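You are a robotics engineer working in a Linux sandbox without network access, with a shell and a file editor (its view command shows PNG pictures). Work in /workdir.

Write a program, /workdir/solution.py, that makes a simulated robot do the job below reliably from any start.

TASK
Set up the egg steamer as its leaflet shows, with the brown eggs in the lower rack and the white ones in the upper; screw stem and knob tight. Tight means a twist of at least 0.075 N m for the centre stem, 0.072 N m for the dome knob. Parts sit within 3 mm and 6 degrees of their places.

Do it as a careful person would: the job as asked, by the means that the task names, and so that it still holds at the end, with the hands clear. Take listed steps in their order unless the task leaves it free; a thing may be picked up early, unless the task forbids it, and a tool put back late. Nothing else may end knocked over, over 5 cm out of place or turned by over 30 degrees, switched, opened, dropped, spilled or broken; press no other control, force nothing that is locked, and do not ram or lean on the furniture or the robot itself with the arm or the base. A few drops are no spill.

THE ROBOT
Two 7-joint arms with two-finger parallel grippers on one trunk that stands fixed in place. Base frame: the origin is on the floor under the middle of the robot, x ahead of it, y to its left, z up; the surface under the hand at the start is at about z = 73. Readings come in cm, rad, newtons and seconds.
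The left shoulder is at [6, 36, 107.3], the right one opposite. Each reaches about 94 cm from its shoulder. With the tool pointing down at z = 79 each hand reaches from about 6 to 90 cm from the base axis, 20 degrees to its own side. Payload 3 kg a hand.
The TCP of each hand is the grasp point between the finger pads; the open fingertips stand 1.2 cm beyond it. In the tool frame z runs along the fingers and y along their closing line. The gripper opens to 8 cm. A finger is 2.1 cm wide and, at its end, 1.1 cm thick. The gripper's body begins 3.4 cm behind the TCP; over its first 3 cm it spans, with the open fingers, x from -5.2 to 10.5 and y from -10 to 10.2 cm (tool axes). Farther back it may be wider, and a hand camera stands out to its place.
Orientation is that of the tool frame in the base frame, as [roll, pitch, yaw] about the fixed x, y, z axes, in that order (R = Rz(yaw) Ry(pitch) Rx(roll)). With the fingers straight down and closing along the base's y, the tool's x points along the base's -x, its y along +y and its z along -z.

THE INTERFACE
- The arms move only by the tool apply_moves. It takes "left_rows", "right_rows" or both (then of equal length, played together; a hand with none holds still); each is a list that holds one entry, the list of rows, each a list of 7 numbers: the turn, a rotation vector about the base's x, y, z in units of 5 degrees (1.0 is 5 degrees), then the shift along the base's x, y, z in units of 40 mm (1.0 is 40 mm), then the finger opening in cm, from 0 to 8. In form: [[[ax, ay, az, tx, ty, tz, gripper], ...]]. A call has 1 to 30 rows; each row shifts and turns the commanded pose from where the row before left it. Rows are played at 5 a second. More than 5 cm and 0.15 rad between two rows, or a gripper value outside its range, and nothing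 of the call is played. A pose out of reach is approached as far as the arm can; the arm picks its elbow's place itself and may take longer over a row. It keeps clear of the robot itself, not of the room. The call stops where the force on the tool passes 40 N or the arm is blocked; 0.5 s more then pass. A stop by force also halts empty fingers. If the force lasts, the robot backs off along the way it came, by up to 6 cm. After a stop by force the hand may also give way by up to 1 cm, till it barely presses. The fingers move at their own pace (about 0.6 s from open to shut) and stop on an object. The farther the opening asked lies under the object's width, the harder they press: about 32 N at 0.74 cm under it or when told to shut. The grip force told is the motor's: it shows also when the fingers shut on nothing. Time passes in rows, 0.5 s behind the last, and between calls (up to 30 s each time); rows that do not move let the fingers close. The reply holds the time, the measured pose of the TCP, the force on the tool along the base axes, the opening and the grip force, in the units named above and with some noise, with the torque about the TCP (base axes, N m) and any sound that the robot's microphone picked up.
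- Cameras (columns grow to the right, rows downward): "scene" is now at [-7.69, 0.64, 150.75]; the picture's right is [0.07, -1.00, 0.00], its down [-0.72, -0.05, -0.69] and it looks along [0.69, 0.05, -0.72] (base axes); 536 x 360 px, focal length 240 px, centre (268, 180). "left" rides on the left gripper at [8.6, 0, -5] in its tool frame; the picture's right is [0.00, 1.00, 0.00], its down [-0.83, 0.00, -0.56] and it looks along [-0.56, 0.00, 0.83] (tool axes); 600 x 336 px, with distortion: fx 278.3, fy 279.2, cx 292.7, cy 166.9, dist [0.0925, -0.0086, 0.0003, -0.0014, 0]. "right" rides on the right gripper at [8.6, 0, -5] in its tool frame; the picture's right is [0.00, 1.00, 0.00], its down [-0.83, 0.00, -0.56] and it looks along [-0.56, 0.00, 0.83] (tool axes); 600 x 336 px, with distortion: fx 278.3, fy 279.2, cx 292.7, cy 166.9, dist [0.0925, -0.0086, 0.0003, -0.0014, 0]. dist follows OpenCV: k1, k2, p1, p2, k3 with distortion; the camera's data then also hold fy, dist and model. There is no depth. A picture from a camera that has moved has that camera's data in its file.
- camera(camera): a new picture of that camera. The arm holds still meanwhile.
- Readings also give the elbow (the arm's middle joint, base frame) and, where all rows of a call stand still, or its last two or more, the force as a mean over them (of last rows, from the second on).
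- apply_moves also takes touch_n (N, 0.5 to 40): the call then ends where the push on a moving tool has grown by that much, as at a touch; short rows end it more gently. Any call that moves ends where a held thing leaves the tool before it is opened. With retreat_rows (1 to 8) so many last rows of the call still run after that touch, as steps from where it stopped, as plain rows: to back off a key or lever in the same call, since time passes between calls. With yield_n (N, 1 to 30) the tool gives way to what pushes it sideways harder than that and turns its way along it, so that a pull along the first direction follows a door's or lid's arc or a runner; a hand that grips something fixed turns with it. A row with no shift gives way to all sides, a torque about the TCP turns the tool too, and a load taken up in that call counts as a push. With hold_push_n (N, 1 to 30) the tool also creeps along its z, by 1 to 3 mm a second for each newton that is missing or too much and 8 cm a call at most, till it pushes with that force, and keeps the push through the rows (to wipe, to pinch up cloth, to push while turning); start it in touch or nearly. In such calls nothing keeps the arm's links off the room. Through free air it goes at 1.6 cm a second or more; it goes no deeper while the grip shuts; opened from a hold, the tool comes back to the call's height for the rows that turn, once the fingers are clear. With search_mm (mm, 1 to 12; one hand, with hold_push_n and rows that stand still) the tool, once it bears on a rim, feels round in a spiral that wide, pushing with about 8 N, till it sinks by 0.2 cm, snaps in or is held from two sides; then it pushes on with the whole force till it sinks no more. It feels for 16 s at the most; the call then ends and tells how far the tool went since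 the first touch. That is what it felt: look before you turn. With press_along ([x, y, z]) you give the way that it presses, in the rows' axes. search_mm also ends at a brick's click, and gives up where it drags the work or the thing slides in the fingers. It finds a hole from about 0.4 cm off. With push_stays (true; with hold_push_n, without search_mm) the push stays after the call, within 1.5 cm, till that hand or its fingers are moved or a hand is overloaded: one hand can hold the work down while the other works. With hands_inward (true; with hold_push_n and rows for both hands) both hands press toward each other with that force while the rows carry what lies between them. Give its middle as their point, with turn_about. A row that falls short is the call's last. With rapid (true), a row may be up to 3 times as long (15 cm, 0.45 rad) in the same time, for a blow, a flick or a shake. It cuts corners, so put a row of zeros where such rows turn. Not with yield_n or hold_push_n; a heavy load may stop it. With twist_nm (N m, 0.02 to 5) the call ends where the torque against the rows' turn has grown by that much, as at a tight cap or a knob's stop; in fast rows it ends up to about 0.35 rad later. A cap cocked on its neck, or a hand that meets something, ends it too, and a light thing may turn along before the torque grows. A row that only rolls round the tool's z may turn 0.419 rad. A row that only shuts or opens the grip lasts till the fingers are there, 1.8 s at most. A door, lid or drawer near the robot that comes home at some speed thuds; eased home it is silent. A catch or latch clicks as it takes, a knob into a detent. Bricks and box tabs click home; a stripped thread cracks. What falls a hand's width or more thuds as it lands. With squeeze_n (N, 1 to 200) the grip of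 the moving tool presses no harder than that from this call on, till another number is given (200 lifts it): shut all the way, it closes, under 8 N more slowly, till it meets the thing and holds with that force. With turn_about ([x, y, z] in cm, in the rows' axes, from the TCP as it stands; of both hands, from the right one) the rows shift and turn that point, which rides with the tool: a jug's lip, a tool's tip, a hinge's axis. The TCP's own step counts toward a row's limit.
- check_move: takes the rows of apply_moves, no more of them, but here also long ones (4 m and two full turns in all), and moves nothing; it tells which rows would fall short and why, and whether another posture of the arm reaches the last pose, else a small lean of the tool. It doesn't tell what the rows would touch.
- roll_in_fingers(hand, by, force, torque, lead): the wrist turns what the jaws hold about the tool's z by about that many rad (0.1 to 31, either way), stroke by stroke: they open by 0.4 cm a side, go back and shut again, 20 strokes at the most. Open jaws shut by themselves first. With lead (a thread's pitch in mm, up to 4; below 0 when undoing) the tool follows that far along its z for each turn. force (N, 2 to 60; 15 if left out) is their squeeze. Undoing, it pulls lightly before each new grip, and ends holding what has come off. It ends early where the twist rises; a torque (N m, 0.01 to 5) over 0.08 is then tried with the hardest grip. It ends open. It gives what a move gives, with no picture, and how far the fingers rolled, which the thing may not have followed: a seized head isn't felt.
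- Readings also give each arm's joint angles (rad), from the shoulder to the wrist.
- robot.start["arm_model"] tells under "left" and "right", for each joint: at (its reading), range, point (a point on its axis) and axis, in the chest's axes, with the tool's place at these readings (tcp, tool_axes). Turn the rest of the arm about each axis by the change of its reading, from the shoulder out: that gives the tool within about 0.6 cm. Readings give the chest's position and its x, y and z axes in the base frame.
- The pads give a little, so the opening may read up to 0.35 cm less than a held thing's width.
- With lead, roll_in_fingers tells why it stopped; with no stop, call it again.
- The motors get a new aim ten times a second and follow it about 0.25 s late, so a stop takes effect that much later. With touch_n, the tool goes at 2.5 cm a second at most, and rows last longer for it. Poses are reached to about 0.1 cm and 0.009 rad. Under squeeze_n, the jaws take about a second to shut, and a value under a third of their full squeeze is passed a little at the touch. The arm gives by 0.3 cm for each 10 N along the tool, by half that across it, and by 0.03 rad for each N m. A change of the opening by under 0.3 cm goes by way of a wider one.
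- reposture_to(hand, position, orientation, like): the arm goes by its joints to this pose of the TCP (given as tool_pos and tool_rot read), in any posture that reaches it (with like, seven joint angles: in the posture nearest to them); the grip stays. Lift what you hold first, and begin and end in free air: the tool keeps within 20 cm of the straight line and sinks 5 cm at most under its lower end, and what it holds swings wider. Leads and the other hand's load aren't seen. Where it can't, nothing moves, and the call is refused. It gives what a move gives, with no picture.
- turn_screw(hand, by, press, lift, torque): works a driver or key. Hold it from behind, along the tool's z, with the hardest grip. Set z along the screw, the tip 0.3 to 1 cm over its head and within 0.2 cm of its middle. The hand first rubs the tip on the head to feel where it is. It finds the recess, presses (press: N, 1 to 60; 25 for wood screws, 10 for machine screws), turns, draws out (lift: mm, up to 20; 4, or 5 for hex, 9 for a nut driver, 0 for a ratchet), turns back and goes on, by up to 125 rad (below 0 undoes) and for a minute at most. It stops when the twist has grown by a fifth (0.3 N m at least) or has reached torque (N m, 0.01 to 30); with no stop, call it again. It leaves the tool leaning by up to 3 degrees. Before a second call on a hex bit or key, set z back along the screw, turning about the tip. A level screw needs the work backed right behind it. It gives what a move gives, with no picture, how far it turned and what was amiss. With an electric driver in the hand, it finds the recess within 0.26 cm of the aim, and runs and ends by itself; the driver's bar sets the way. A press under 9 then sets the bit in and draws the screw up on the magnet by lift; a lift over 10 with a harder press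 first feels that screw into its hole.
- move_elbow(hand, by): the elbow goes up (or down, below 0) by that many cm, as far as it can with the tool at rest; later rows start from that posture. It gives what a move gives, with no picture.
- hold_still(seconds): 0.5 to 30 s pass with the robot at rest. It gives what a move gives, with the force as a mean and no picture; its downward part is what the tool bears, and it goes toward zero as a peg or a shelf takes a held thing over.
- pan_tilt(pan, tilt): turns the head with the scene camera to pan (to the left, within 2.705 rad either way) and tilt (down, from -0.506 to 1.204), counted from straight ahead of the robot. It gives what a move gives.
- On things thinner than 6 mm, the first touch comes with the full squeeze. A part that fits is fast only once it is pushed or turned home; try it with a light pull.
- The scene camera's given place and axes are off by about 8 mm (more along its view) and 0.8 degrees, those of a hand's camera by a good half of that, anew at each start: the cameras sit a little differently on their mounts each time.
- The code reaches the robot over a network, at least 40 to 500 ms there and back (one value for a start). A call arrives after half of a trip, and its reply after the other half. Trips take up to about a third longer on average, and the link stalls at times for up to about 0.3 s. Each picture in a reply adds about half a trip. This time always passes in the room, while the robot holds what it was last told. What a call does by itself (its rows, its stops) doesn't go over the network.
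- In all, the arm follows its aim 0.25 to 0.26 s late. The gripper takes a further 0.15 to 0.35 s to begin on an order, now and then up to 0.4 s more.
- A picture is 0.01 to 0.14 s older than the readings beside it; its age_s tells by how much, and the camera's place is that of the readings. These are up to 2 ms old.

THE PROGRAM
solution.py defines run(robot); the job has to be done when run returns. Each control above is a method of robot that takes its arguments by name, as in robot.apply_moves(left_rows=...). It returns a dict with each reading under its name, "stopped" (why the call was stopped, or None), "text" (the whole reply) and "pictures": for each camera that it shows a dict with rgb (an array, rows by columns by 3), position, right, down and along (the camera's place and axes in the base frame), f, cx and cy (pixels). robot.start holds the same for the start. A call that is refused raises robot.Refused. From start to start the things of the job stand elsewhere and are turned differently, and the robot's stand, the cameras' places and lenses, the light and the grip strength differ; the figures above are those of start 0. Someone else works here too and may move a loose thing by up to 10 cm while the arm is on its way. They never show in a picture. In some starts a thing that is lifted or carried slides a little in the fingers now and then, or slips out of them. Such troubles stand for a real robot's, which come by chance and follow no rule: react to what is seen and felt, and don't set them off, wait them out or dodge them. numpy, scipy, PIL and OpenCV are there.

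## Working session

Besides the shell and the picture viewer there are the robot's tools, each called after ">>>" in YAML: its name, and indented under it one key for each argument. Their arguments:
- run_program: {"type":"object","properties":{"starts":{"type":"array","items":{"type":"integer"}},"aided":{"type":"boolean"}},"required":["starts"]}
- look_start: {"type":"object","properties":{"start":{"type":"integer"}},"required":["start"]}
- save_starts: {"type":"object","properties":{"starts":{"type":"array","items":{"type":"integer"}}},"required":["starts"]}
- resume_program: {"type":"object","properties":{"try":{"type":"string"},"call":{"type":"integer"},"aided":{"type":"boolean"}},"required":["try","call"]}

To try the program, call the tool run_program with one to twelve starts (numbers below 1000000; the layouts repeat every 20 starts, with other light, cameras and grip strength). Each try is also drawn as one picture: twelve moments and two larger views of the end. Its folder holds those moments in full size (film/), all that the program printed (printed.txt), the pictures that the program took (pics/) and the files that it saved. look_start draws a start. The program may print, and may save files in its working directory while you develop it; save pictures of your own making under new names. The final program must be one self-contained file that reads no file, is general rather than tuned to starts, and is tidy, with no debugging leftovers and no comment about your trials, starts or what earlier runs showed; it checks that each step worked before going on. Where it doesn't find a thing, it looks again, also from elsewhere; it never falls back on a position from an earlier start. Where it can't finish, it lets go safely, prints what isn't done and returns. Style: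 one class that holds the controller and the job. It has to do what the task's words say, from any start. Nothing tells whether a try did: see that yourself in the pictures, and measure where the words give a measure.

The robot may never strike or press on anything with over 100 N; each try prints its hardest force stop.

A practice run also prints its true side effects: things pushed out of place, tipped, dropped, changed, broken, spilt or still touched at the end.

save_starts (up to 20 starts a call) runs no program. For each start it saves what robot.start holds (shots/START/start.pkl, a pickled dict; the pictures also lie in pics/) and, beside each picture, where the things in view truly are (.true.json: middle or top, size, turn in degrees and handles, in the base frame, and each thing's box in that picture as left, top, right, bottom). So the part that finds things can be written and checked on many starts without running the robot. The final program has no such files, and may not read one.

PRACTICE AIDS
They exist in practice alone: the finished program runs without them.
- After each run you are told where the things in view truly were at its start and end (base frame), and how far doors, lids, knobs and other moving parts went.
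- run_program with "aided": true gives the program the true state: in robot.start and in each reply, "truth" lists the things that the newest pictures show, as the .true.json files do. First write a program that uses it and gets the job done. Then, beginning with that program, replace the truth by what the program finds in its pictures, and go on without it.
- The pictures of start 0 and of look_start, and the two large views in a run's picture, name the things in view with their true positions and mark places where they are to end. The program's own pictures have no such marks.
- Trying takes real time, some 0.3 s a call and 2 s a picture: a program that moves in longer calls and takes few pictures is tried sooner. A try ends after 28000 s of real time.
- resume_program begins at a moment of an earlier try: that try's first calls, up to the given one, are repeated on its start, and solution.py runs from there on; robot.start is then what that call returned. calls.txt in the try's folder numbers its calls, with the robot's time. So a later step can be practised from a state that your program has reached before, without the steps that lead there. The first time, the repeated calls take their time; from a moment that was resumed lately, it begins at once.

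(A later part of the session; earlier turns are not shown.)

>>> run_program:
  starts: [74,76,77,78,79,80]

```text
start 74: the program ran to its end; ended at 1066 s after 585 calls; force stops 0; side effects: none; picture: runs/057_start74/film.png
truly, at the start (base frame, cm): steamer base middle [69.0, 4.5, 77.0], turned -90.0 degrees; egg rack middle [72.4, -28.3, 77.4], turned -90.0 degrees; brown egg middle [53.5, -8.9, 77.4], turned -90.0 degrees; brown egg middle [60.5, -8.9, 77.4], turned -90.0 degrees; brown egg middle [67.5, -8.9, 77.4], turned -90.0 degrees; brown egg middle [74.5, -8.9, 77.4], turned -90.0 degrees; egg rack middle [55.6, -28.3, 77.4], turned -90.0 degrees; white egg middle [53.5, -15.7, 77.4], turned -90.0 degrees; white egg middle [60.5, -15.7, 77.4], turned -90.0 degrees; white egg middle [67.5, -15.7, 77.4], turned -90.0 degrees; white egg middle [74.5, -15.7, 77.4], turned -90.0 degrees; riser ring middle [72.6, 36.0, 77.7], turned -90.0 degrees; steamer dome middle [55.4, 36.0, 78.3], turned -90.0 degrees; centre stem middle [70.0, 19.5, 82.5], turned -90.0 degrees; dome knob middle [59.0, 19.5, 75.2], turned -90.0 degrees; stem holder middle [70.0, 19.5, 75.6], turned -90.0 degrees
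truly, at the end (base frame, cm): steamer base middle [69.0, 4.5, 77.0], turned -90.0 degrees; egg rack middle [69.0, 4.6, 88.8], turned -87.0 degrees; brown egg middle [72.0, 7.6, 80.9], turned -153.0 degrees; brown egg middle [65.9, 7.5, 80.9], turned -105.0 degrees; brown egg middle [72.0, 1.6, 80.9], turned -56.0 degrees; brown egg middle [66.0, 1.5, 80.9], turned -123.0 degrees; egg rack middle [69.0, 4.6, 82.4], turned -89.0 degrees; white egg middle [71.9, 7.7, 87.3], turned -150.0 degrees; white egg middle [65.9, 7.4, 87.3], turned -92.0 degrees; white egg middle [72.2, 1.7, 87.3], turned -13.0 degrees; white egg middle [66.2, 1.4, 87.3], turned -85.0 degrees; riser ring middle [68.9, 4.5, 82.7], turned -61.0 degrees; steamer dome middle [69.1, 4.5, 89.7], turned -90.0 degrees; dome knob middle [69.0, 4.5, 94.9], turned 153.0 degrees; mill top nut middle [75.0, -51.3, 73.8], turned -90.0 degrees; pepper mill head middle [79.5, -45.2, 74.7], turned -90.0 degrees
Setback at "screw the knob tight": stopped in row 1 (left hand): the held thing left the tool; the commanded pose is now the measured one
The steamer is set up.

start 76: the program ran to its end; ended at 1056 s after 599 calls; force stops 0; side effects: none; picture: runs/057_start76/film.png
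truly, at the start (base frame, cm): steamer base middle [69.0, 4.5, 77.0], turned -90.0 degrees; egg rack middle [72.4, -28.3, 77.4], turned -90.0 degrees; brown egg middle [53.5, -8.9, 77.4], turned -90.0 degrees; brown egg middle [60.5, -8.9, 77.4], turned -90.0 degrees; brown egg middle [67.5, -8.9, 77.4], turned -90.0 degrees; brown egg middle [74.5, -8.9, 77.4], turned -90.0 degrees; egg rack middle [55.6, -28.3, 77.4], turned -90.0 degrees; white egg middle [53.5, -15.7, 77.4], turned -90.0 degrees; white egg middle [60.5, -15.7, 77.4], turned -90.0 degrees; white egg middle [67.5, -15.7, 77.4], turned -90.0 degrees; white egg middle [74.5, -15.7, 77.4], turned -90.0 degrees; riser ring middle [72.6, 36.0, 77.7], turned -90.0 degrees; steamer dome middle [55.4, 36.0, 78.3], turned -90.0 degrees; centre stem middle [70.0, 19.5, 82.5], turned -90.0 degrees; dome knob middle [59.0, 19.5, 75.2], turned -90.0 degrees; pulp egg holder middle [64.0, -12.3, 75.1], turned -90.0 degrees
truly, at the end (base frame, cm): steamer base middle [69.0, 4.5, 77.0], turned -90.0 degrees; egg rack middle [69.0, 4.5, 88.8], turned -87.0 degrees; brown egg middle [72.0, 7.5, 80.9], turned -153.0 degrees; brown egg middle [66.0, 7.4, 80.9], turned -92.0 degrees; brown egg middle [72.0, 1.5, 80.9], turned -56.0 degrees; brown egg middle [66.0, 1.4, 80.9], turned -116.0 degrees; egg rack middle [69.0, 4.4, 82.4], turned -89.0 degrees; white egg middle [71.9, 7.7, 87.3], turned -156.0 degrees; white egg middle [65.9, 7.4, 87.3], turned -84.0 degrees; white egg middle [72.2, 1.7, 87.3], turned -16.0 degrees; white egg middle [66.2, 1.4, 87.3], turned -90.0 degrees; riser ring middle [69.1, 4.5, 82.7], turned -63.0 degrees; steamer dome middle [69.1, 4.5, 89.7], turned -90.0 degrees; dome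 knob middle [69.0, 4.5, 94.9], turned 149.0 degrees; mill top nut middle [75.0, -51.3, 73.8], turned -90.0 degrees; pepper mill head middle [79.5, -45.2, 74.7], turned -90.0 degrees
Setback at "put the riser ring on": the riser is not where it was
Setback at "put the upper rack in": the rack has left the fingers
Setback at "put the white eggs in": the white egg does not sit well
The steamer is set up.

start 77: the program ran to its end; ended at 989 s after 591 calls; force stops 0; side effects: none; picture: runs/057_start77/film.png
truly, at the start (base frame, cm): steamer base middle [69.0, 4.5, 77.0], turned -90.0 degrees; egg rack middle [72.4, -28.3, 77.4], turned -90.0 degrees; brown egg middle [53.5, -8.9, 77.4], turned -90.0 degrees; brown egg middle [60.5, -8.9, 77.4], turned -90.0 degrees; brown egg middle [67.5, -8.9, 77.4], turned -90.0 degrees; brown egg middle [74.5, -8.9, 77.4], turned -90.0 degrees; egg rack middle [55.6, -28.3, 77.4], turned -90.0 degrees; white egg middle [53.5, -15.7, 77.4], turned -90.0 degrees; white egg middle [60.5, -15.7, 77.4], turned -90.0 degrees; white egg middle [67.5, -15.7, 77.4], turned -90.0 degrees; white egg middle [74.5, -15.7, 77.4], turned -90.0 degrees; riser ring middle [72.6, 36.0, 77.7], turned -90.0 degrees; steamer dome middle [55.4, 36.0, 78.3], turned -90.0 degrees; centre stem middle [70.0, 19.5, 82.5], turned -90.0 degrees; dome knob middle [59.0, 19.5, 75.2], turned -90.0 degrees; pulp egg holder middle [64.0, -12.3, 75.1], turned -90.0 degrees
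truly, at the end (base frame, cm): steamer base middle [69.0, 4.5, 77.0], turned -90.0 degrees; egg rack middle [69.0, 4.5, 88.8], turned -91.0 degrees; brown egg middle [72.1, 7.4, 80.9], turned -161.0 degrees; brown egg middle [66.1, 7.6, 80.9], turned -92.0 degrees; brown egg middle [71.9, 1.4, 80.9], turned -53.0 degrees; brown egg middle [65.9, 1.6, 80.9], turned -116.0 degrees; egg rack middle [69.0, 4.5, 82.4], turned -91.0 degrees; white egg middle [72.0, 7.5, 87.3], turned -159.0 degrees; white egg middle [66.0, 1.6, 87.3], turned -112.0 degrees; white egg middle [66.1, 7.6, 87.3], turned -112.0 degrees; white egg middle [72.0, 1.5, 87.3], turned -21.0 degrees; riser ring middle [69.0, 4.5, 82.7], turned -63.0 degrees; steamer dome middle [69.0, 4.4, 89.7], turned -90.0 degrees; dome knob middle [69.0, 4.5, 94.9], turned 150.0 degrees; mill top nut middle [75.0, -51.3, 73.8], turned -90.0 degrees; pepper mill head middle [79.5, -45.2, 74.7], turned -90.0 degrees
Setback at "put the white eggs in": the white egg has left the fingers
The steamer is set up.

start 78: the program ran to its end; ended at 993 s after 583 calls; force stops 0; side effects: none; picture: runs/057_start78/film.png
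truly, at the start (base frame, cm): steamer base middle [69.0, 4.5, 77.0], turned -90.0 degrees; egg rack middle [72.4, -28.3, 77.4], turned -90.0 degrees; brown egg middle [53.5, -8.9, 77.4], turned -90.0 degrees; brown egg middle [60.5, -8.9, 77.4], turned -90.0 degrees; brown egg middle [67.5, -8.9, 77.4], turned -90.0 degrees; brown egg middle [74.5, -8.9, 77.4], turned -90.0 degrees; egg rack middle [55.6, -28.3, 77.4], turned -90.0 degrees; white egg middle [53.5, -15.7, 77.4], turned -90.0 degrees; white egg middle [60.5, -15.7, 77.4], turned -90.0 degrees; white egg middle [67.5, -15.7, 77.4], turned -90.0 degrees; white egg middle [74.5, -15.7, 77.4], turned -90.0 degrees; riser ring middle [72.6, 36.0, 77.7], turned -90.0 degrees; steamer dome middle [55.4, 36.0, 78.3], turned -90.0 degrees; centre stem middle [70.0, 19.5, 82.5], turned -90.0 degrees; dome knob middle [59.0, 19.5, 75.2], turned -90.0 degrees; pulp egg holder middle [64.0, -12.3, 75.1], turned -90.0 degrees
truly, at the end (base frame, cm): steamer base middle [69.0, 4.5, 77.0], turned -90.0 degrees; egg rack middle [69.0, 4.6, 88.8], turned -89.0 degrees; brown egg middle [72.0, 7.5, 80.9], turned -159.0 degrees; brown egg middle [66.0, 7.4, 80.9], turned -91.0 degrees; brown egg middle [72.0, 1.5, 80.9], turned -57.0 degrees; brown egg middle [66.0, 1.5, 80.9], turned -117.0 degrees; egg rack middle [69.0, 4.5, 82.4], turned -90.0 degrees; white egg middle [71.9, 7.6, 87.3], turned -158.0 degrees; white egg middle [66.0, 7.5, 87.3], turned -88.0 degrees; white egg middle [72.1, 1.6, 87.3], turned -20.0 degrees; white egg middle [66.1, 1.5, 87.3], turned -92.0 degrees; riser ring middle [69.0, 4.5, 82.7], turned -61.0 degrees; steamer dome middle [69.0, 4.4, 89.7], turned -90.0 degrees; dome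 knob middle [69.0, 4.5, 94.9], turned 153.0 degrees; mill top nut middle [75.0, -51.3, 73.8], turned -90.0 degrees; pepper mill head middle [79.5, -45.2, 74.7], turned -90.0 degrees
Setback at "put the riser ring on": the riser is not where it was
Setback at "put the white eggs in": the white egg does not sit well
Setback at "put the white eggs in": the white egg does not sit well
The steamer is set up.

start 79: the program ran to its end; ended at 924 s after 531 calls; force stops 0; side effects: none; picture: runs/057_start79/film.png
truly, at the start (base frame, cm): steamer base middle [69.0, 4.5, 77.0], turned -90.0 degrees; egg rack middle [72.4, -28.3, 77.4], turned -90.0 degrees; brown egg middle [53.5, -8.9, 77.4], turned -90.0 degrees; brown egg middle [60.5, -8.9, 77.4], turned -90.0 degrees; brown egg middle [67.5, -8.9, 77.4], turned -90.0 degrees; brown egg middle [74.5, -8.9, 77.4], turned -90.0 degrees; egg rack middle [55.6, -28.3, 77.4], turned -90.0 degrees; white egg middle [53.5, -15.7, 77.4], turned -90.0 degrees; white egg middle [60.5, -15.7, 77.4], turned -90.0 degrees; white egg middle [67.5, -15.7, 77.4], turned -90.0 degrees; white egg middle [74.5, -15.7, 77.4], turned -90.0 degrees; riser ring middle [72.6, 36.0, 77.7], turned -90.0 degrees; steamer dome middle [55.4, 36.0, 78.3], turned -90.0 degrees; centre stem middle [70.0, 19.5, 82.5], turned -90.0 degrees; dome knob middle [59.0, 19.5, 75.2], turned -90.0 degrees; pulp egg holder middle [64.0, -12.3, 75.1], turned -90.0 degrees
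truly, at the end (base frame, cm): steamer base middle [69.0, 4.5, 77.0], turned -90.0 degrees; egg rack middle [69.0, 4.6, 88.8], turned -89.0 degrees; brown egg middle [72.0, 7.5, 80.9], turned -153.0 degrees; brown egg middle [66.0, 7.5, 80.9], turned -105.0 degrees; brown egg middle [71.9, 1.5, 80.9], turned -51.0 degrees; brown egg middle [65.9, 1.5, 80.9], turned -118.0 degrees; egg rack middle [69.0, 4.5, 82.4], turned -90.0 degrees; white egg middle [71.9, 7.6, 87.3], turned -158.0 degrees; white egg middle [66.0, 7.5, 87.3], turned -86.0 degrees; white egg middle [72.1, 1.6, 87.3], turned -14.0 degrees; white egg middle [66.1, 1.5, 87.3], turned -90.0 degrees; riser ring middle [69.1, 4.5, 82.7], turned -61.0 degrees; steamer dome middle [69.1, 4.4, 89.7], turned -90.0 degrees; dome knob middle [69.0, 4.5, 94.9], turned 149.0 degrees; mill top nut middle [75.0, -51.3, 73.8], turned -90.0 degrees; pepper mill head middle [79.5, -45.2, 74.7], turned -90.0 degrees
The steamer is set up.

start 80: the program ran to its end; ended at 935 s after 572 calls; force stops 0; side effects: none; picture: runs/057_start80/film.png
truly, at the start (base frame, cm): steamer base middle [69.0, 4.5, 77.0], turned -90.0 degrees; egg rack middle [72.4, -28.3, 77.4], turned -90.0 degrees; brown egg middle [53.5, -8.9, 77.4], turned -90.0 degrees; brown egg middle [60.5, -8.9, 77.4], turned -90.0 degrees; brown egg middle [67.5, -8.9, 77.4], turned -90.0 degrees; brown egg middle [74.5, -8.9, 77.4], turned -90.0 degrees; egg rack middle [55.6, -28.3, 77.4], turned -90.0 degrees; white egg middle [53.5, -15.7, 77.4], turned -90.0 degrees; white egg middle [60.5, -15.7, 77.4], turned -90.0 degrees; white egg middle [67.5, -15.7, 77.4], turned -90.0 degrees; white egg middle [74.5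, -15.7, 77.4], turned -90.0 degrees; riser ring middle [72.6, 36.0, 77.7], turned -90.0 degrees; steamer dome middle [55.4, 36.0, 78.3], turned -90.0 degrees; centre stem middle [70.0, 19.5, 82.5], turned -90.0 degrees; dome knob middle [59.0, 19.5, 75.2], turned -90.0 degrees; stem holder middle [70.0, 19.5, 75.6], turned -90.0 degrees
truly, at the end (base frame, cm): steamer base middle [69.0, 4.5, 77.0], turned -90.0 degrees; egg rack middle [69.0, 4.5, 88.8], turned -90.0 degrees; brown egg middle [72.1, 7.5, 80.9], turned -154.0 degrees; brown egg middle [66.0, 7.6, 80.9], turned -93.0 degrees; brown egg middle [72.0, 1.5, 80.9], turned -53.0 degrees; brown egg middle [66.0, 1.6, 80.9], turned -117.0 degrees; egg rack middle [69.0, 4.6, 82.4], turned -90.0 degrees; white egg middle [71.9, 7.6, 87.3], turned -158.0 degrees; white egg middle [65.9, 7.5, 87.3], turned -86.0 degrees; white egg middle [72.0, 1.6, 87.3], turned -20.0 degrees; white egg middle [66.0, 1.5, 87.3], turned -90.0 degrees; riser ring middle [69.1, 4.6, 82.7], turned -62.0 degrees; steamer dome middle [69.1, 4.6, 89.7], turned -90.0 degrees; dome knob middle [69.0, 4.5, 94.9], turned 153.0 degrees; mill top nut middle [75.0, -51.3, 73.8], turned -90.0 degrees; pepper mill head middle [79.5, -45.2, 74.7], turned -90.0 degrees
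Setback at "put the riser ring on": the riser is not where it was
The steamer is set up.
```

```bash
cd /workdir; cat runs/057_start74/printed.txt | head; grep -c check_move runs/057_start*/calls.txt; tail -150 runs/057_start74/calls.txt | awk '{printf "%s:%s:%s ", $1,$2,substr($4,1,3)}'; echo; for r in runs/05[3-6]_start*; do echo $r $(grep -h "load rack\|inspect rack" $r/log.txt | sed -E 's/.*(load|inspect) rack.* yaw (-?[0-9]+) sh[^|]*T\(tilt [0-9]+ yaw (-?[0-9]+) .*/\1:\2,\3/'); done
```

```text
Setback at "screw the knob tight": stopped in row 1 (left hand): the held thing left the tool; the commanded pose is now the measured one
The steamer is set up.
runs/057_start74/calls.txt:35
runs/057_start76/calls.txt:37
runs/057_start77/calls.txt:37
runs/057_start78/calls.txt:35
runs/057_start79/calls.txt:34
runs/057_start80/calls.txt:35
436:775.1:app 437:775.4:cam 438:775.8:cam 439:779.4:app 440:780.6:app 441:781.8:app 442:785.3:app 443:789.0:app 444:791.7:app 445:792.7:app 446:794.0:app 447:795.2:app 448:797.1:app 449:797.4:cam 450:797.8:cam 451:800.2:che 452:803.0:app 453:803.2:cam 454:806.8:app 455:807.9:app 456:809.1:app 457:810.2:app 458:812.4:app 459:813.7:app 460:818.4:app 461:819.5:app 462:820.7:app 463:821.0:cam 464:821.3:cam 465:823.9:app 466:825.1:app 467:826.2:app 468:829.0:app 469:831.7:app 470:833.0:app 471:835.7:app 472:836.7:app 473:838.1:app 474:840.7:app 475:842.1:app 476:844.4:app 477:844.6:cam 478:845.0:cam 479:848.1:app 480:851.0:app 481:852.2:app 482:853.4:app 483:854.5:app 484:857.5:app 485:861.2:app 486:862.8:app 487:866.3:app 488:868.0:app 489:869.6:app 490:871.2:app 491:873.2:app 492:876.9:app 493:878.3:app 494:881.2:app 495:882.4:app 496:883.5:app 497:884.7:app 498:887.3:app 499:891.1:app 500:892.6:app 501:895.6:app 502:896.7:app 503:897.9:app 504:899.0:app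 505:902.5:app 506:906.4:app 507:908.9:app 508:912.6:app 509:914.3:app 510:916.3:app 511:918.3:app 512:921.5:app 513:922.5:app 514:923.6:app 515:925.6:app 516:928.4:app 517:930.9:app 518:934.1:app 519:934.3:cam 520:937.4:app 521:937.7:cam 522:940.6:app 523:940.8:cam 524:945.5:che 525:949.4:app 526:949.6:cam 527:953.8:app 528:955.5:app 529:956.6:app 530:957.8:app 531:959.5:app 532:960.9:app 533:962.0:app 534:963.2:app 535:964.3:app 536:967.2:app 537:970.9:app 538:972.3:app 539:975.2:app 540:976.4:app 541:977.5:app 542:979.6:app 543:983.4:app 544:984.7:app 545:987.7:app 546:990.4:app 547:994.2:app 548:995.5:app 549:998.5:app 550:999.6:app 551:1000.8:app 552:1002.0:app 553:1004.1:app 554:1007.8:app 555:1009.2:app 556:1012.1:app 557:1013.3:app 558:1014.6:app 559:1015.8:app 560:1017.9:app 561:1020.2:app 562:1021.6:app 563:1023.5:app 564:1024.7:app 565:1025.8:app 566:1027.0:app 567:1028.7:app 568:1032.9:app 569:1034.3:app 570:1035.2:app 571:1037.0:app 572:1043.1:app 573:1044.5:app 574:1045.8:app 575:1047.4:app 576:1048.5:app 577:1049.8:app 578:1051.0:app 579:1052.9:app 580:1054.9:app 581:1057.8:app 582:1058.0:cam 583:1058.4:cam 584:1063.0:app 585:1065.5:app 
runs/053_start13 load:-1,-1 inspect:-1,-1
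runs/053_start16 load:-1,-1 inspect:-1,0
runs/053_start2 load:-1,0 inspect:-1,-1
runs/053_start5 load:-0,0 inspect:0,0 load:-1,-1 inspect:-0,-1
runs/053_start70 load:0,0 inspect:-0,0 load:0,0 inspect:-0,0
runs/053_start9 load:-0,0 inspect:0,0 load:-1,-1 inspect:-0,-1
runs/054_start1
runs/054_start12
runs/054_start3
runs/054_start8
runs/055_start13 load:-1,-1 inspect:-1,-1 load:-1,-1 inspect:-1,-1
runs/055_start16 load:-1,-1 inspect:-1,-1 load:-1,-1 inspect:-3,-2
runs/055_start2 load:-1,-1 inspect:-1,-1 load:-1,-1 load:-0,0 inspect:-0,0
runs/055_start7 load:-1,-1 inspect:-1,-1 load:-1,-1 inspect:-1,-1
runs/056_start15 load:-1,-1 load:-2,-1 inspect:-1,-1 load:-1,0 inspect:-0,0
runs/056_start16 load:-1,-1 inspect:-1,-1 load:-1,-1 inspect:-1,0
runs/056_start18 load:-0,0 inspect:-0,0 load:1,1 inspect:1,1
runs/056_start4 load:-1,-1 inspect:-1,-1
```

View /workdir/runs/057_start74/film.png

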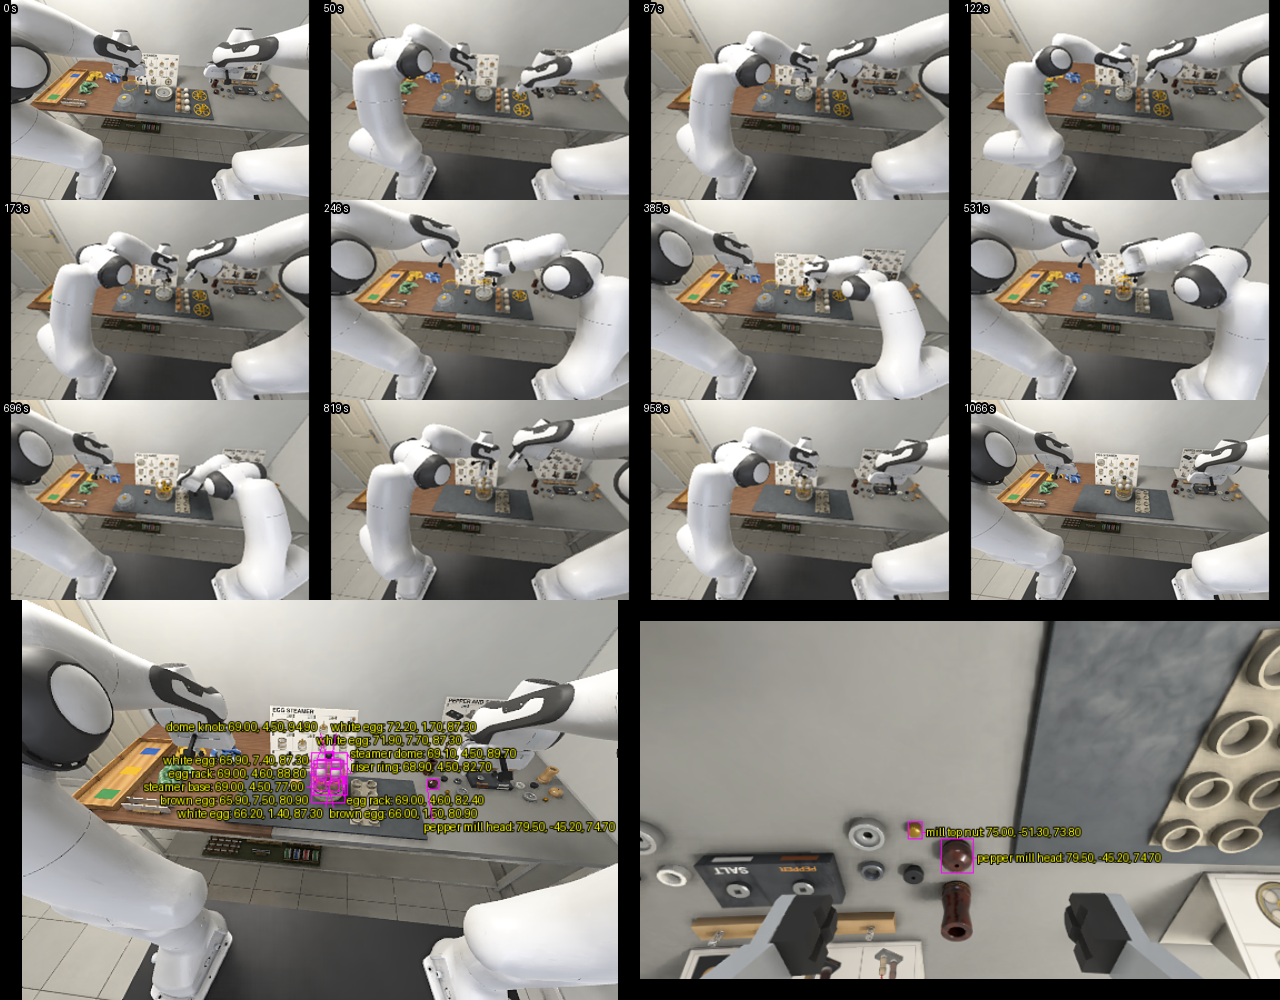

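```bash
cd /workdir && cmp solution.py final_057.py && echo same && wc -l solution.py
```

```text
same
1519 solution.py
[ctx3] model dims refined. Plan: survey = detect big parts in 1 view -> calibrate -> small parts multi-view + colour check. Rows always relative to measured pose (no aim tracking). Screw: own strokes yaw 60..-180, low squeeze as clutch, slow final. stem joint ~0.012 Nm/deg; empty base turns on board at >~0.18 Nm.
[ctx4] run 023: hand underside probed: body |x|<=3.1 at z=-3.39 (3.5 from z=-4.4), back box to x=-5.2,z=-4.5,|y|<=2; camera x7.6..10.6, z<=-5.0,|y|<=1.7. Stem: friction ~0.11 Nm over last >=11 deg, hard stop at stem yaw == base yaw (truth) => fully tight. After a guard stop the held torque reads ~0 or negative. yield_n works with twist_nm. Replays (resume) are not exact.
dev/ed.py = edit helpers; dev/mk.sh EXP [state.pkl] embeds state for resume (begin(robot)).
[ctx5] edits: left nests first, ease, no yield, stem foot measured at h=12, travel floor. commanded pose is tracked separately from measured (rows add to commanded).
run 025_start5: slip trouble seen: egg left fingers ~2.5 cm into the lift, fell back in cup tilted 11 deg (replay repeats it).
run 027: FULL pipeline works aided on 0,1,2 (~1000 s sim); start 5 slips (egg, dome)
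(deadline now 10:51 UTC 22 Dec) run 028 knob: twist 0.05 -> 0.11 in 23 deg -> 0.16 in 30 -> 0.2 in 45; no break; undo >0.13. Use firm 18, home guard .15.
slides (start5) = straight drops 0.4-0.65 cm, caught by measure_load. Brown edge tone R-1.5G+.5B much better; egg tilt: fit position first then tilt (rms 1.2 deg).
```

>>> run_program:
  starts: [81,82,83,84,85,86]

```text
start 81: the program ran to its end; ended at 939 s after 545 calls; force stops 0; side effects: none; picture: runs/058_start81/film.png
truly, at the start (base frame, cm): steamer base middle [69.0, 4.5, 77.0], turned -90.0 degrees; egg rack middle [72.4, -28.3, 77.4], turned -90.0 degrees; brown egg middle [53.5, -8.9, 77.4], turned -90.0 degrees; brown egg middle [60.5, -8.9, 77.4], turned -90.0 degrees; brown egg middle [67.5, -8.9, 77.4], turned -90.0 degrees; brown egg middle [74.5, -8.9, 77.4], turned -90.0 degrees; egg rack middle [55.6, -28.3, 77.4], turned -90.0 degrees; white egg middle [53.5, -15.7, 77.4], turned -90.0 degrees; white egg middle [60.5, -15.7, 77.4], turned -90.0 degrees; white egg middle [67.5, -15.7, 77.4], turned -90.0 degrees; white egg middle [74.5, -15.7, 77.4], turned -90.0 degrees; riser ring middle [72.6, 36.0, 77.7], turned -90.0 degrees; steamer dome middle [55.4, 36.0, 78.3], turned -90.0 degrees; centre stem middle [70.0, 19.5, 82.5], turned -90.0 degrees; dome knob middle [59.0, 19.5, 75.2], turned -90.0 degrees; pulp egg holder middle [64.0, -12.3, 75.1], turned -90.0 degrees
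truly, at the end (base frame, cm): steamer base middle [69.0, 4.5, 77.0], turned -90.0 degrees; egg rack middle [69.0, 4.5, 88.8], turned -90.0 degrees; brown egg middle [72.0, 7.5, 80.9], turned -159.0 degrees; brown egg middle [66.0, 7.5, 80.9], turned -105.0 degrees; brown egg middle [72.0, 1.5, 80.9], turned -57.0 degrees; brown egg middle [66.0, 1.5, 80.9], turned -116.0 degrees; egg rack middle [69.0, 4.5, 82.4], turned -90.0 degrees; white egg middle [71.9, 7.5, 87.3], turned -161.0 degrees; white egg middle [66.0, 7.5, 87.3], turned -88.0 degrees; white egg middle [72.0, 1.5, 87.3], turned -21.0 degrees; white egg middle [66.0, 1.5, 87.3], turned -89.0 degrees; riser ring middle [69.0, 4.5, 82.7], turned -61.0 degrees; steamer dome middle [69.0, 4.4, 89.7], turned -90.0 degrees; dome knob middle [69.0, 4.5, 94.9], turned 149.0 degrees; mill top nut middle [75.0, -51.3, 73.8], turned -90.0 degrees; pepper mill head middle [79.5, -45.2, 74.7], turned -90.0 degrees
The steamer is set up.

start 82: the program ran to its end; ended at 1087 s after 562 calls; force stops 0; side effects: none; picture: runs/058_start82/film.png
truly, at the start (base frame, cm): steamer base middle [69.0, 4.5, 77.0], turned -90.0 degrees; egg rack middle [72.4, -28.3, 77.4], turned -90.0 degrees; brown egg middle [53.5, -8.9, 77.4], turned -90.0 degrees; brown egg middle [60.5, -8.9, 77.4], turned -90.0 degrees; brown egg middle [67.5, -8.9, 77.4], turned -90.0 degrees; brown egg middle [74.5, -8.9, 77.4], turned -90.0 degrees; egg rack middle [55.6, -28.3, 77.4], turned -90.0 degrees; white egg middle [53.5, -15.7, 77.4], turned -90.0 degrees; white egg middle [60.5, -15.7, 77.4], turned -90.0 degrees; white egg middle [67.5, -15.7, 77.4], turned -90.0 degrees; white egg middle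 [74.5, -15.7, 77.4], turned -90.0 degrees; riser ring middle [72.6, 36.0, 77.7], turned -90.0 degrees; steamer dome middle [55.4, 36.0, 78.3], turned -90.0 degrees; centre stem middle [70.0, 19.5, 82.5], turned -90.0 degrees; dome knob middle [59.0, 19.5, 75.2], turned -90.0 degrees; pulp egg holder middle [64.0, -12.3, 75.1], turned -90.0 degrees
truly, at the end (base frame, cm): steamer base middle [68.9, 4.5, 77.0], turned -90.0 degrees; egg rack middle [68.9, 4.6, 88.8], turned -89.0 degrees; brown egg middle [71.9, 7.5, 80.9], turned -159.0 degrees; brown egg middle [65.9, 7.5, 80.9], turned -90.0 degrees; brown egg middle [71.9, 1.5, 80.9], turned -57.0 degrees; brown egg middle [65.9, 1.5, 80.9], turned -117.0 degrees; egg rack middle [68.9, 4.5, 82.4], turned -90.0 degrees; white egg middle [71.9, 7.6, 87.3], turned -159.0 degrees; white egg middle [65.9, 7.5, 87.3], turned -91.0 degrees; white egg middle [71.9, 1.6, 87.3], turned -20.0 degrees; white egg middle [65.9, 1.6, 87.3], turned -92.0 degrees; riser ring middle [69.0, 4.6, 82.7], turned -61.0 degrees; steamer dome middle [69.0, 4.5, 89.7], turned -90.0 degrees; dome knob middle [68.9, 4.5, 94.9], turned 153.0 degrees; mill top nut middle [75.0, -51.3, 73.8], turned -90.0 degrees; pepper mill head middle [79.5, -45.2, 74.7], turned -90.0 degrees
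The steamer is set up.

start 83: the program ran to its end; ended at 1116 s after 590 calls; force stops 0; side effects: none; picture: runs/058_start83/film.png
truly, at the start (base frame, cm): steamer base middle [69.0, 4.5, 77.0], turned -90.0 degrees; egg rack middle [72.4, -28.3, 77.4], turned -90.0 degrees; brown egg middle [53.5, -8.9, 77.4], turned -90.0 degrees; brown egg middle [60.5, -8.9, 77.4], turned -90.0 degrees; brown egg middle [67.5, -8.9, 77.4], turned -90.0 degrees; brown egg middle [74.5, -8.9, 77.4], turned -90.0 degrees; egg rack middle [55.6, -28.3, 77.4], turned -90.0 degrees; white egg middle [53.5, -15.7, 77.4], turned -90.0 degrees; white egg middle [60.5, -15.7, 77.4], turned -90.0 degrees; white egg middle [67.5, -15.7, 77.4], turned -90.0 degrees; white egg middle [74.5, -15.7, 77.4], turned -90.0 degrees; riser ring middle [72.6, 36.0, 77.7], turned -90.0 degrees; steamer dome middle [55.4, 36.0, 78.3], turned -90.0 degrees; centre stem middle [70.0, 19.5, 82.5], turned -90.0 degrees; dome knob middle [59.0, 19.5, 75.2], turned -90.0 degrees; stem holder middle [70.0, 19.5, 75.6], turned -90.0 degrees
truly, at the end (base frame, cm): steamer base middle [69.0, 4.5, 77.0], turned -90.0 degrees; egg rack middle [69.0, 4.6, 88.8], turned -92.0 degrees; brown egg middle [72.0, 7.4, 80.9], turned -155.0 degrees; brown egg middle [66.0, 7.6, 80.9], turned -93.0 degrees; brown egg middle [71.9, 1.4, 80.9], turned -53.0 degrees; brown egg middle [65.8, 1.6, 80.9], turned -125.0 degrees; egg rack middle [68.9, 4.5, 82.4], turned -91.0 degrees; white egg middle [72.1, 7.5, 87.3], turned -156.0 degrees; white egg middle [66.1, 7.6, 87.3], turned -91.0 degrees; white egg middle [65.9, 1.6, 87.3], turned 8.0 degrees; white egg middle [71.9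, 1.5, 87.3], turned -12.0 degrees; riser ring middle [69.0, 4.6, 82.7], turned -63.0 degrees; steamer dome middle [69.0, 4.5, 89.7], turned -90.0 degrees; dome knob middle [69.0, 4.5, 94.9], turned 156.0 degrees; mill top nut middle [75.0, -51.3, 73.8], turned -90.0 degrees; pepper mill head middle [79.5, -45.2, 74.7], turned -90.0 degrees
Setback at "put the white eggs in": the white egg has left the fingers
The steamer is set up.

start 84: the program ran to its end; ended at 970 s after 561 calls; force stops 0; side effects: none; picture: runs/058_start84/film.png
truly, at the start (base frame, cm): steamer base middle [69.0, 4.5, 77.0], turned -90.0 degrees; egg rack middle [72.4, -28.3, 77.4], turned -90.0 degrees; brown egg middle [53.5, -8.9, 77.4], turned -90.0 degrees; brown egg middle [60.5, -8.9, 77.4], turned -90.0 degrees; brown egg middle [67.5, -8.9, 77.4], turned -90.0 degrees; brown egg middle [74.5, -8.9, 77.4], turned -90.0 degrees; egg rack middle [55.6, -28.3, 77.4], turned -90.0 degrees; white egg middle [53.5, -15.7, 77.4], turned -90.0 degrees; white egg middle [60.5, -15.7, 77.4], turned -90.0 degrees; white egg middle [67.5, -15.7, 77.4], turned -90.0 degrees; white egg middle [74.5, -15.7, 77.4], turned -90.0 degrees; riser ring middle [72.6, 36.0, 77.7], turned -90.0 degrees; steamer dome middle [55.4, 36.0, 78.3], turned -90.0 degrees; centre stem middle [70.0, 19.5, 82.5], turned -90.0 degrees; dome knob middle [59.0, 19.5, 75.2], turned -90.0 degrees; stem holder middle [70.0, 19.5, 75.6], turned -90.0 degrees
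truly, at the end (base frame, cm): steamer base middle [69.0, 4.5, 77.0], turned -90.0 degrees; egg rack middle [69.0, 4.6, 88.8], turned -91.0 degrees; brown egg middle [72.1, 7.5, 80.9], turned -160.0 degrees; brown egg middle [66.1, 7.6, 80.9], turned -91.0 degrees; brown egg middle [72.0, 1.5, 80.9], turned -56.0 degrees; brown egg middle [66.0, 1.6, 80.9], turned -117.0 degrees; egg rack middle [69.0, 4.5, 82.4], turned -91.0 degrees; white egg middle [72.0, 7.5, 87.3], turned -160.0 degrees; white egg middle [66.1, 7.6, 87.3], turned -92.0 degrees; white egg middle [72.0, 1.6, 87.3], turned -21.0 degrees; white egg middle [66.0, 1.6, 87.3], turned -91.0 degrees; riser ring middle [69.0, 4.5, 82.7], turned -63.0 degrees; steamer dome middle [69.1, 4.5, 89.7], turned -90.0 degrees; dome knob middle [69.0, 4.5, 94.9], turned 154.0 degrees; mill top nut middle [75.0, -51.3, 73.8], turned -90.0 degrees; pepper mill head middle [79.5, -45.2, 74.7], turned -90.0 degrees
Setback at "put the brown eggs in": the brown egg does not sit well
The steamer is set up.

start 85: the program ran to its end; ended at 1085 s after 605 calls; force stops 0; side effects: none; picture: runs/058_start85/film.png
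truly, at the start (base frame, cm): steamer base middle [69.0, 4.5, 77.0], turned -90.0 degrees; egg rack middle [72.4, -28.3, 77.4], turned -90.0 degrees; brown egg middle [53.5, -8.9, 77.4], turned -90.0 degrees; brown egg middle [60.5, -8.9, 77.4], turned -90.0 degrees; brown egg middle [67.5, -8.9, 77.4], turned -90.0 degrees; brown egg middle [74.5, -8.9, 77.4], turned -90.0 degrees; egg rack middle [55.6, -28.3, 77.4], turned -90.0 degrees; white egg middle [53.5, -15.7, 77.4], turned -90.0 degrees; white egg middle [60.5, -15.7, 77.4], turned -90.0 degrees; white egg middle [67.5, -15.7, 77.4], turned -90.0 degrees; white egg middle [74.5, -15.7, 77.4], turned -90.0 degrees; riser ring middle [72.6, 36.0, 77.7], turned -90.0 degrees; steamer dome middle [55.4, 36.0, 78.3], turned -90.0 degrees; centre stem middle [70.0, 19.5, 82.5], turned -90.0 degrees; dome knob middle [59.0, 19.5, 75.2], turned -90.0 degrees; stem holder middle [70.0, 19.5, 75.6], turned -90.0 degrees
truly, at the end (base frame, cm): steamer base middle [69.0, 4.5, 77.0], turned -90.0 degrees; egg rack middle [69.0, 4.5, 88.8], turned -90.0 degrees; brown egg middle [72.0, 7.5, 80.9], turned -155.0 degrees; brown egg middle [65.9, 1.5, 80.9], turned -180.0 degrees; brown egg middle [66.0, 7.6, 80.9], turned -106.0 degrees; brown egg middle [71.9, 1.4, 80.9], turned -46.0 degrees; egg rack middle [68.9, 4.5, 82.4], turned -91.0 degrees; white egg middle [72.0, 7.5, 87.3], turned -154.0 degrees; white egg middle [66.0, 7.5, 87.3], turned -87.0 degrees; white egg middle [72.0, 1.5, 87.3], turned -21.0 degrees; white egg middle [65.9, 1.5, 87.3], turned -88.0 degrees; riser ring middle [69.0, 4.5, 82.7], turned -62.0 degrees; steamer dome middle [68.9, 4.4, 89.7], turned -90.0 degrees; dome knob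 middle [69.0, 4.5, 94.9], turned 149.0 degrees; mill top nut middle [75.0, -51.3, 73.8], turned -90.0 degrees; pepper mill head middle [79.5, -45.2, 74.7], turned -90.0 degrees
Setback at "put the brown eggs in": the brown egg has left the fingers
The steamer is set up.

start 86: the program ran to its end; ended at 970 s after 581 calls; force stops 0; side effects: none; picture: runs/058_start86/film.png
truly, at the start (base frame, cm): steamer base middle [69.0, 4.5, 77.0], turned -90.0 degrees; egg rack middle [72.4, -28.3, 77.4], turned -90.0 degrees; brown egg middle [53.5, -8.9, 77.4], turned -90.0 degrees; brown egg middle [60.5, -8.9, 77.4], turned -90.0 degrees; brown egg middle [67.5, -8.9, 77.4], turned -90.0 degrees; brown egg middle [74.5, -8.9, 77.4], turned -90.0 degrees; egg rack middle [55.6, -28.3, 77.4], turned -90.0 degrees; white egg middle [53.5, -15.7, 77.4], turned -90.0 degrees; white egg middle [60.5, -15.7, 77.4], turned -90.0 degrees; white egg middle [67.5, -15.7, 77.4], turned -90.0 degrees; white egg middle [74.5, -15.7, 77.4], turned -90.0 degrees; riser ring middle [72.6, 36.0, 77.7], turned -90.0 degrees; steamer dome middle [55.4, 36.0, 78.3], turned -90.0 degrees; centre stem middle [70.0, 19.5, 82.5], turned -90.0 degrees; dome knob middle [59.0, 19.5, 75.2], turned -90.0 degrees; pulp egg holder middle [64.0, -12.3, 75.1], turned -90.0 degrees
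truly, at the end (base frame, cm): steamer base middle [69.0, 4.5, 77.0], turned -90.0 degrees; egg rack middle [69.0, 4.6, 88.8], turned -88.0 degrees; brown egg middle [72.1, 7.5, 80.9], turned -154.0 degrees; brown egg middle [66.1, 7.5, 80.9], turned -91.0 degrees; brown egg middle [72.0, 1.5, 80.9], turned -51.0 degrees; brown egg middle [66.0, 1.5, 80.9], turned -117.0 degrees; egg rack middle [69.0, 4.5, 82.4], turned -90.0 degrees; white egg middle [71.9, 7.7, 87.3], turned -157.0 degrees; white egg middle [65.9, 7.5, 87.3], turned -84.0 degrees; white egg middle [72.1, 1.7, 87.3], turned -15.0 degrees; white egg middle [66.1, 1.5, 87.3], turned -86.0 degrees; riser ring middle [69.1, 4.6, 82.7], turned -61.0 degrees; steamer dome middle [69.0, 4.6, 89.7], turned -90.0 degrees; dome knob middle [69.0, 4.5, 94.9], turned 154.0 degrees; mill top nut middle [75.0, -51.3, 73.8], turned -90.0 degrees; pepper mill head middle [79.5, -45.2, 74.7], turned -90.0 degrees
The steamer is set up.
```

View /workdir/runs/058_start83/film.png

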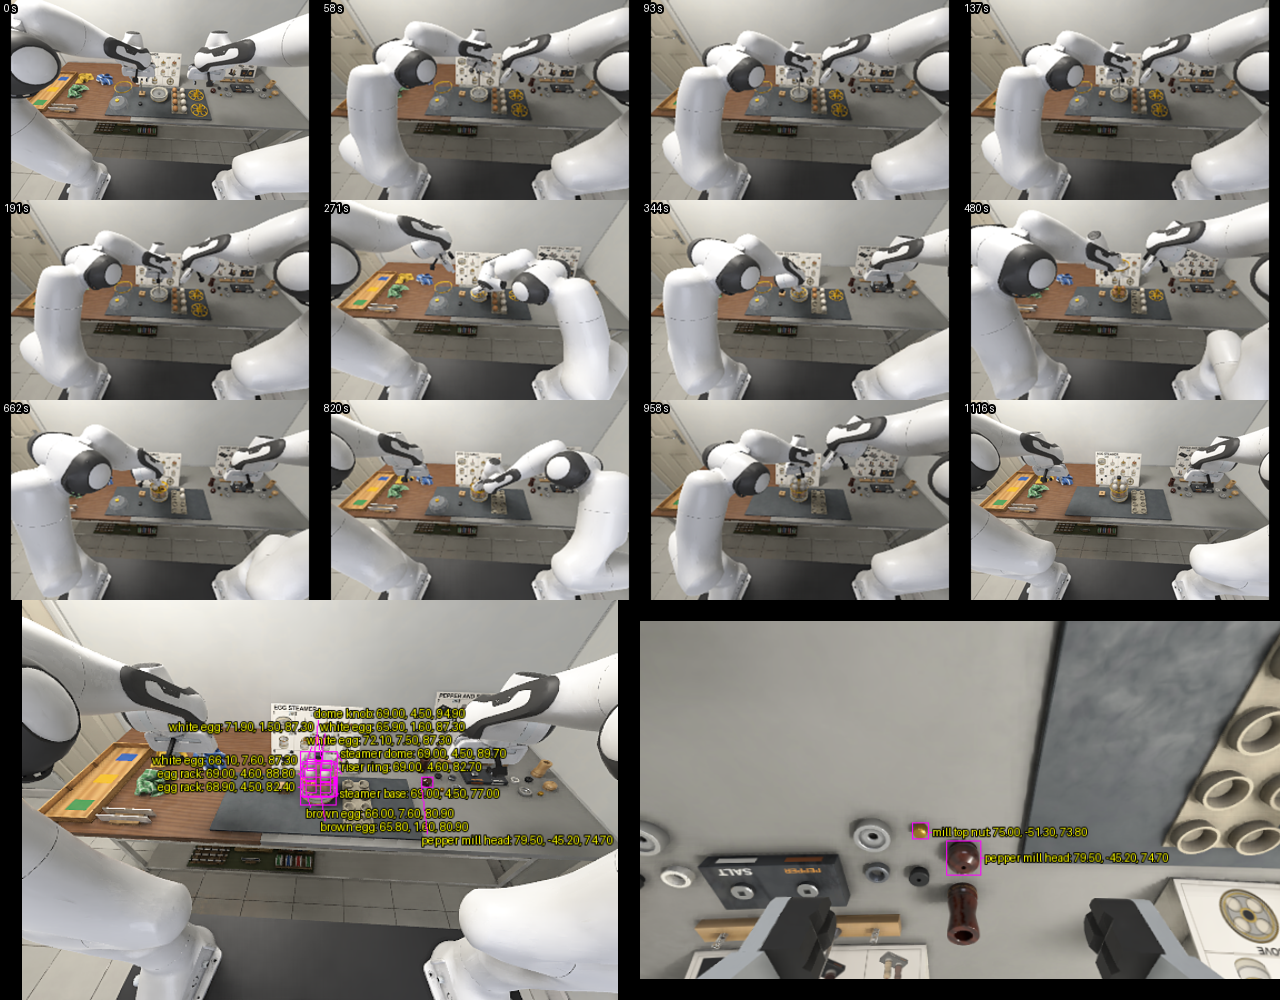

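```bash
cd /workdir && ls runs/058_start83 runs/058_start83/film && for s in 81 82 83 84 85 86; do echo "== $s"; cat runs/058_start$s/printed.txt; done; ls start0 start0/pics
```

```text
runs/058_start83:
calls.txt
film
film.png
pics
printed.txt
solution.py

runs/058_start83/film:
00_0s.png
01_58s.png
02_93s.png
03_137s.png
04_191s.png
05_271s.png
06_344s.png
07_480s.png
08_662s.png
09_820s.png
10_958s.png
11_1116s.png
== 81
The steamer is set up.
== 82
The steamer is set up.
== 83
Setback at "put the white eggs in": the white egg has left the fingers
The steamer is set up.
== 84
Setback at "put the brown eggs in": the brown egg does not sit well
The steamer is set up.
== 85
Setback at "put the brown eggs in": the brown egg has left the fingers
The steamer is set up.
== 86
The steamer is set up.
start0:
pics

start0/pics:
000_left.json
000_left.png
000_right.json
000_right.png
000_scene.json
000_scene.png
```

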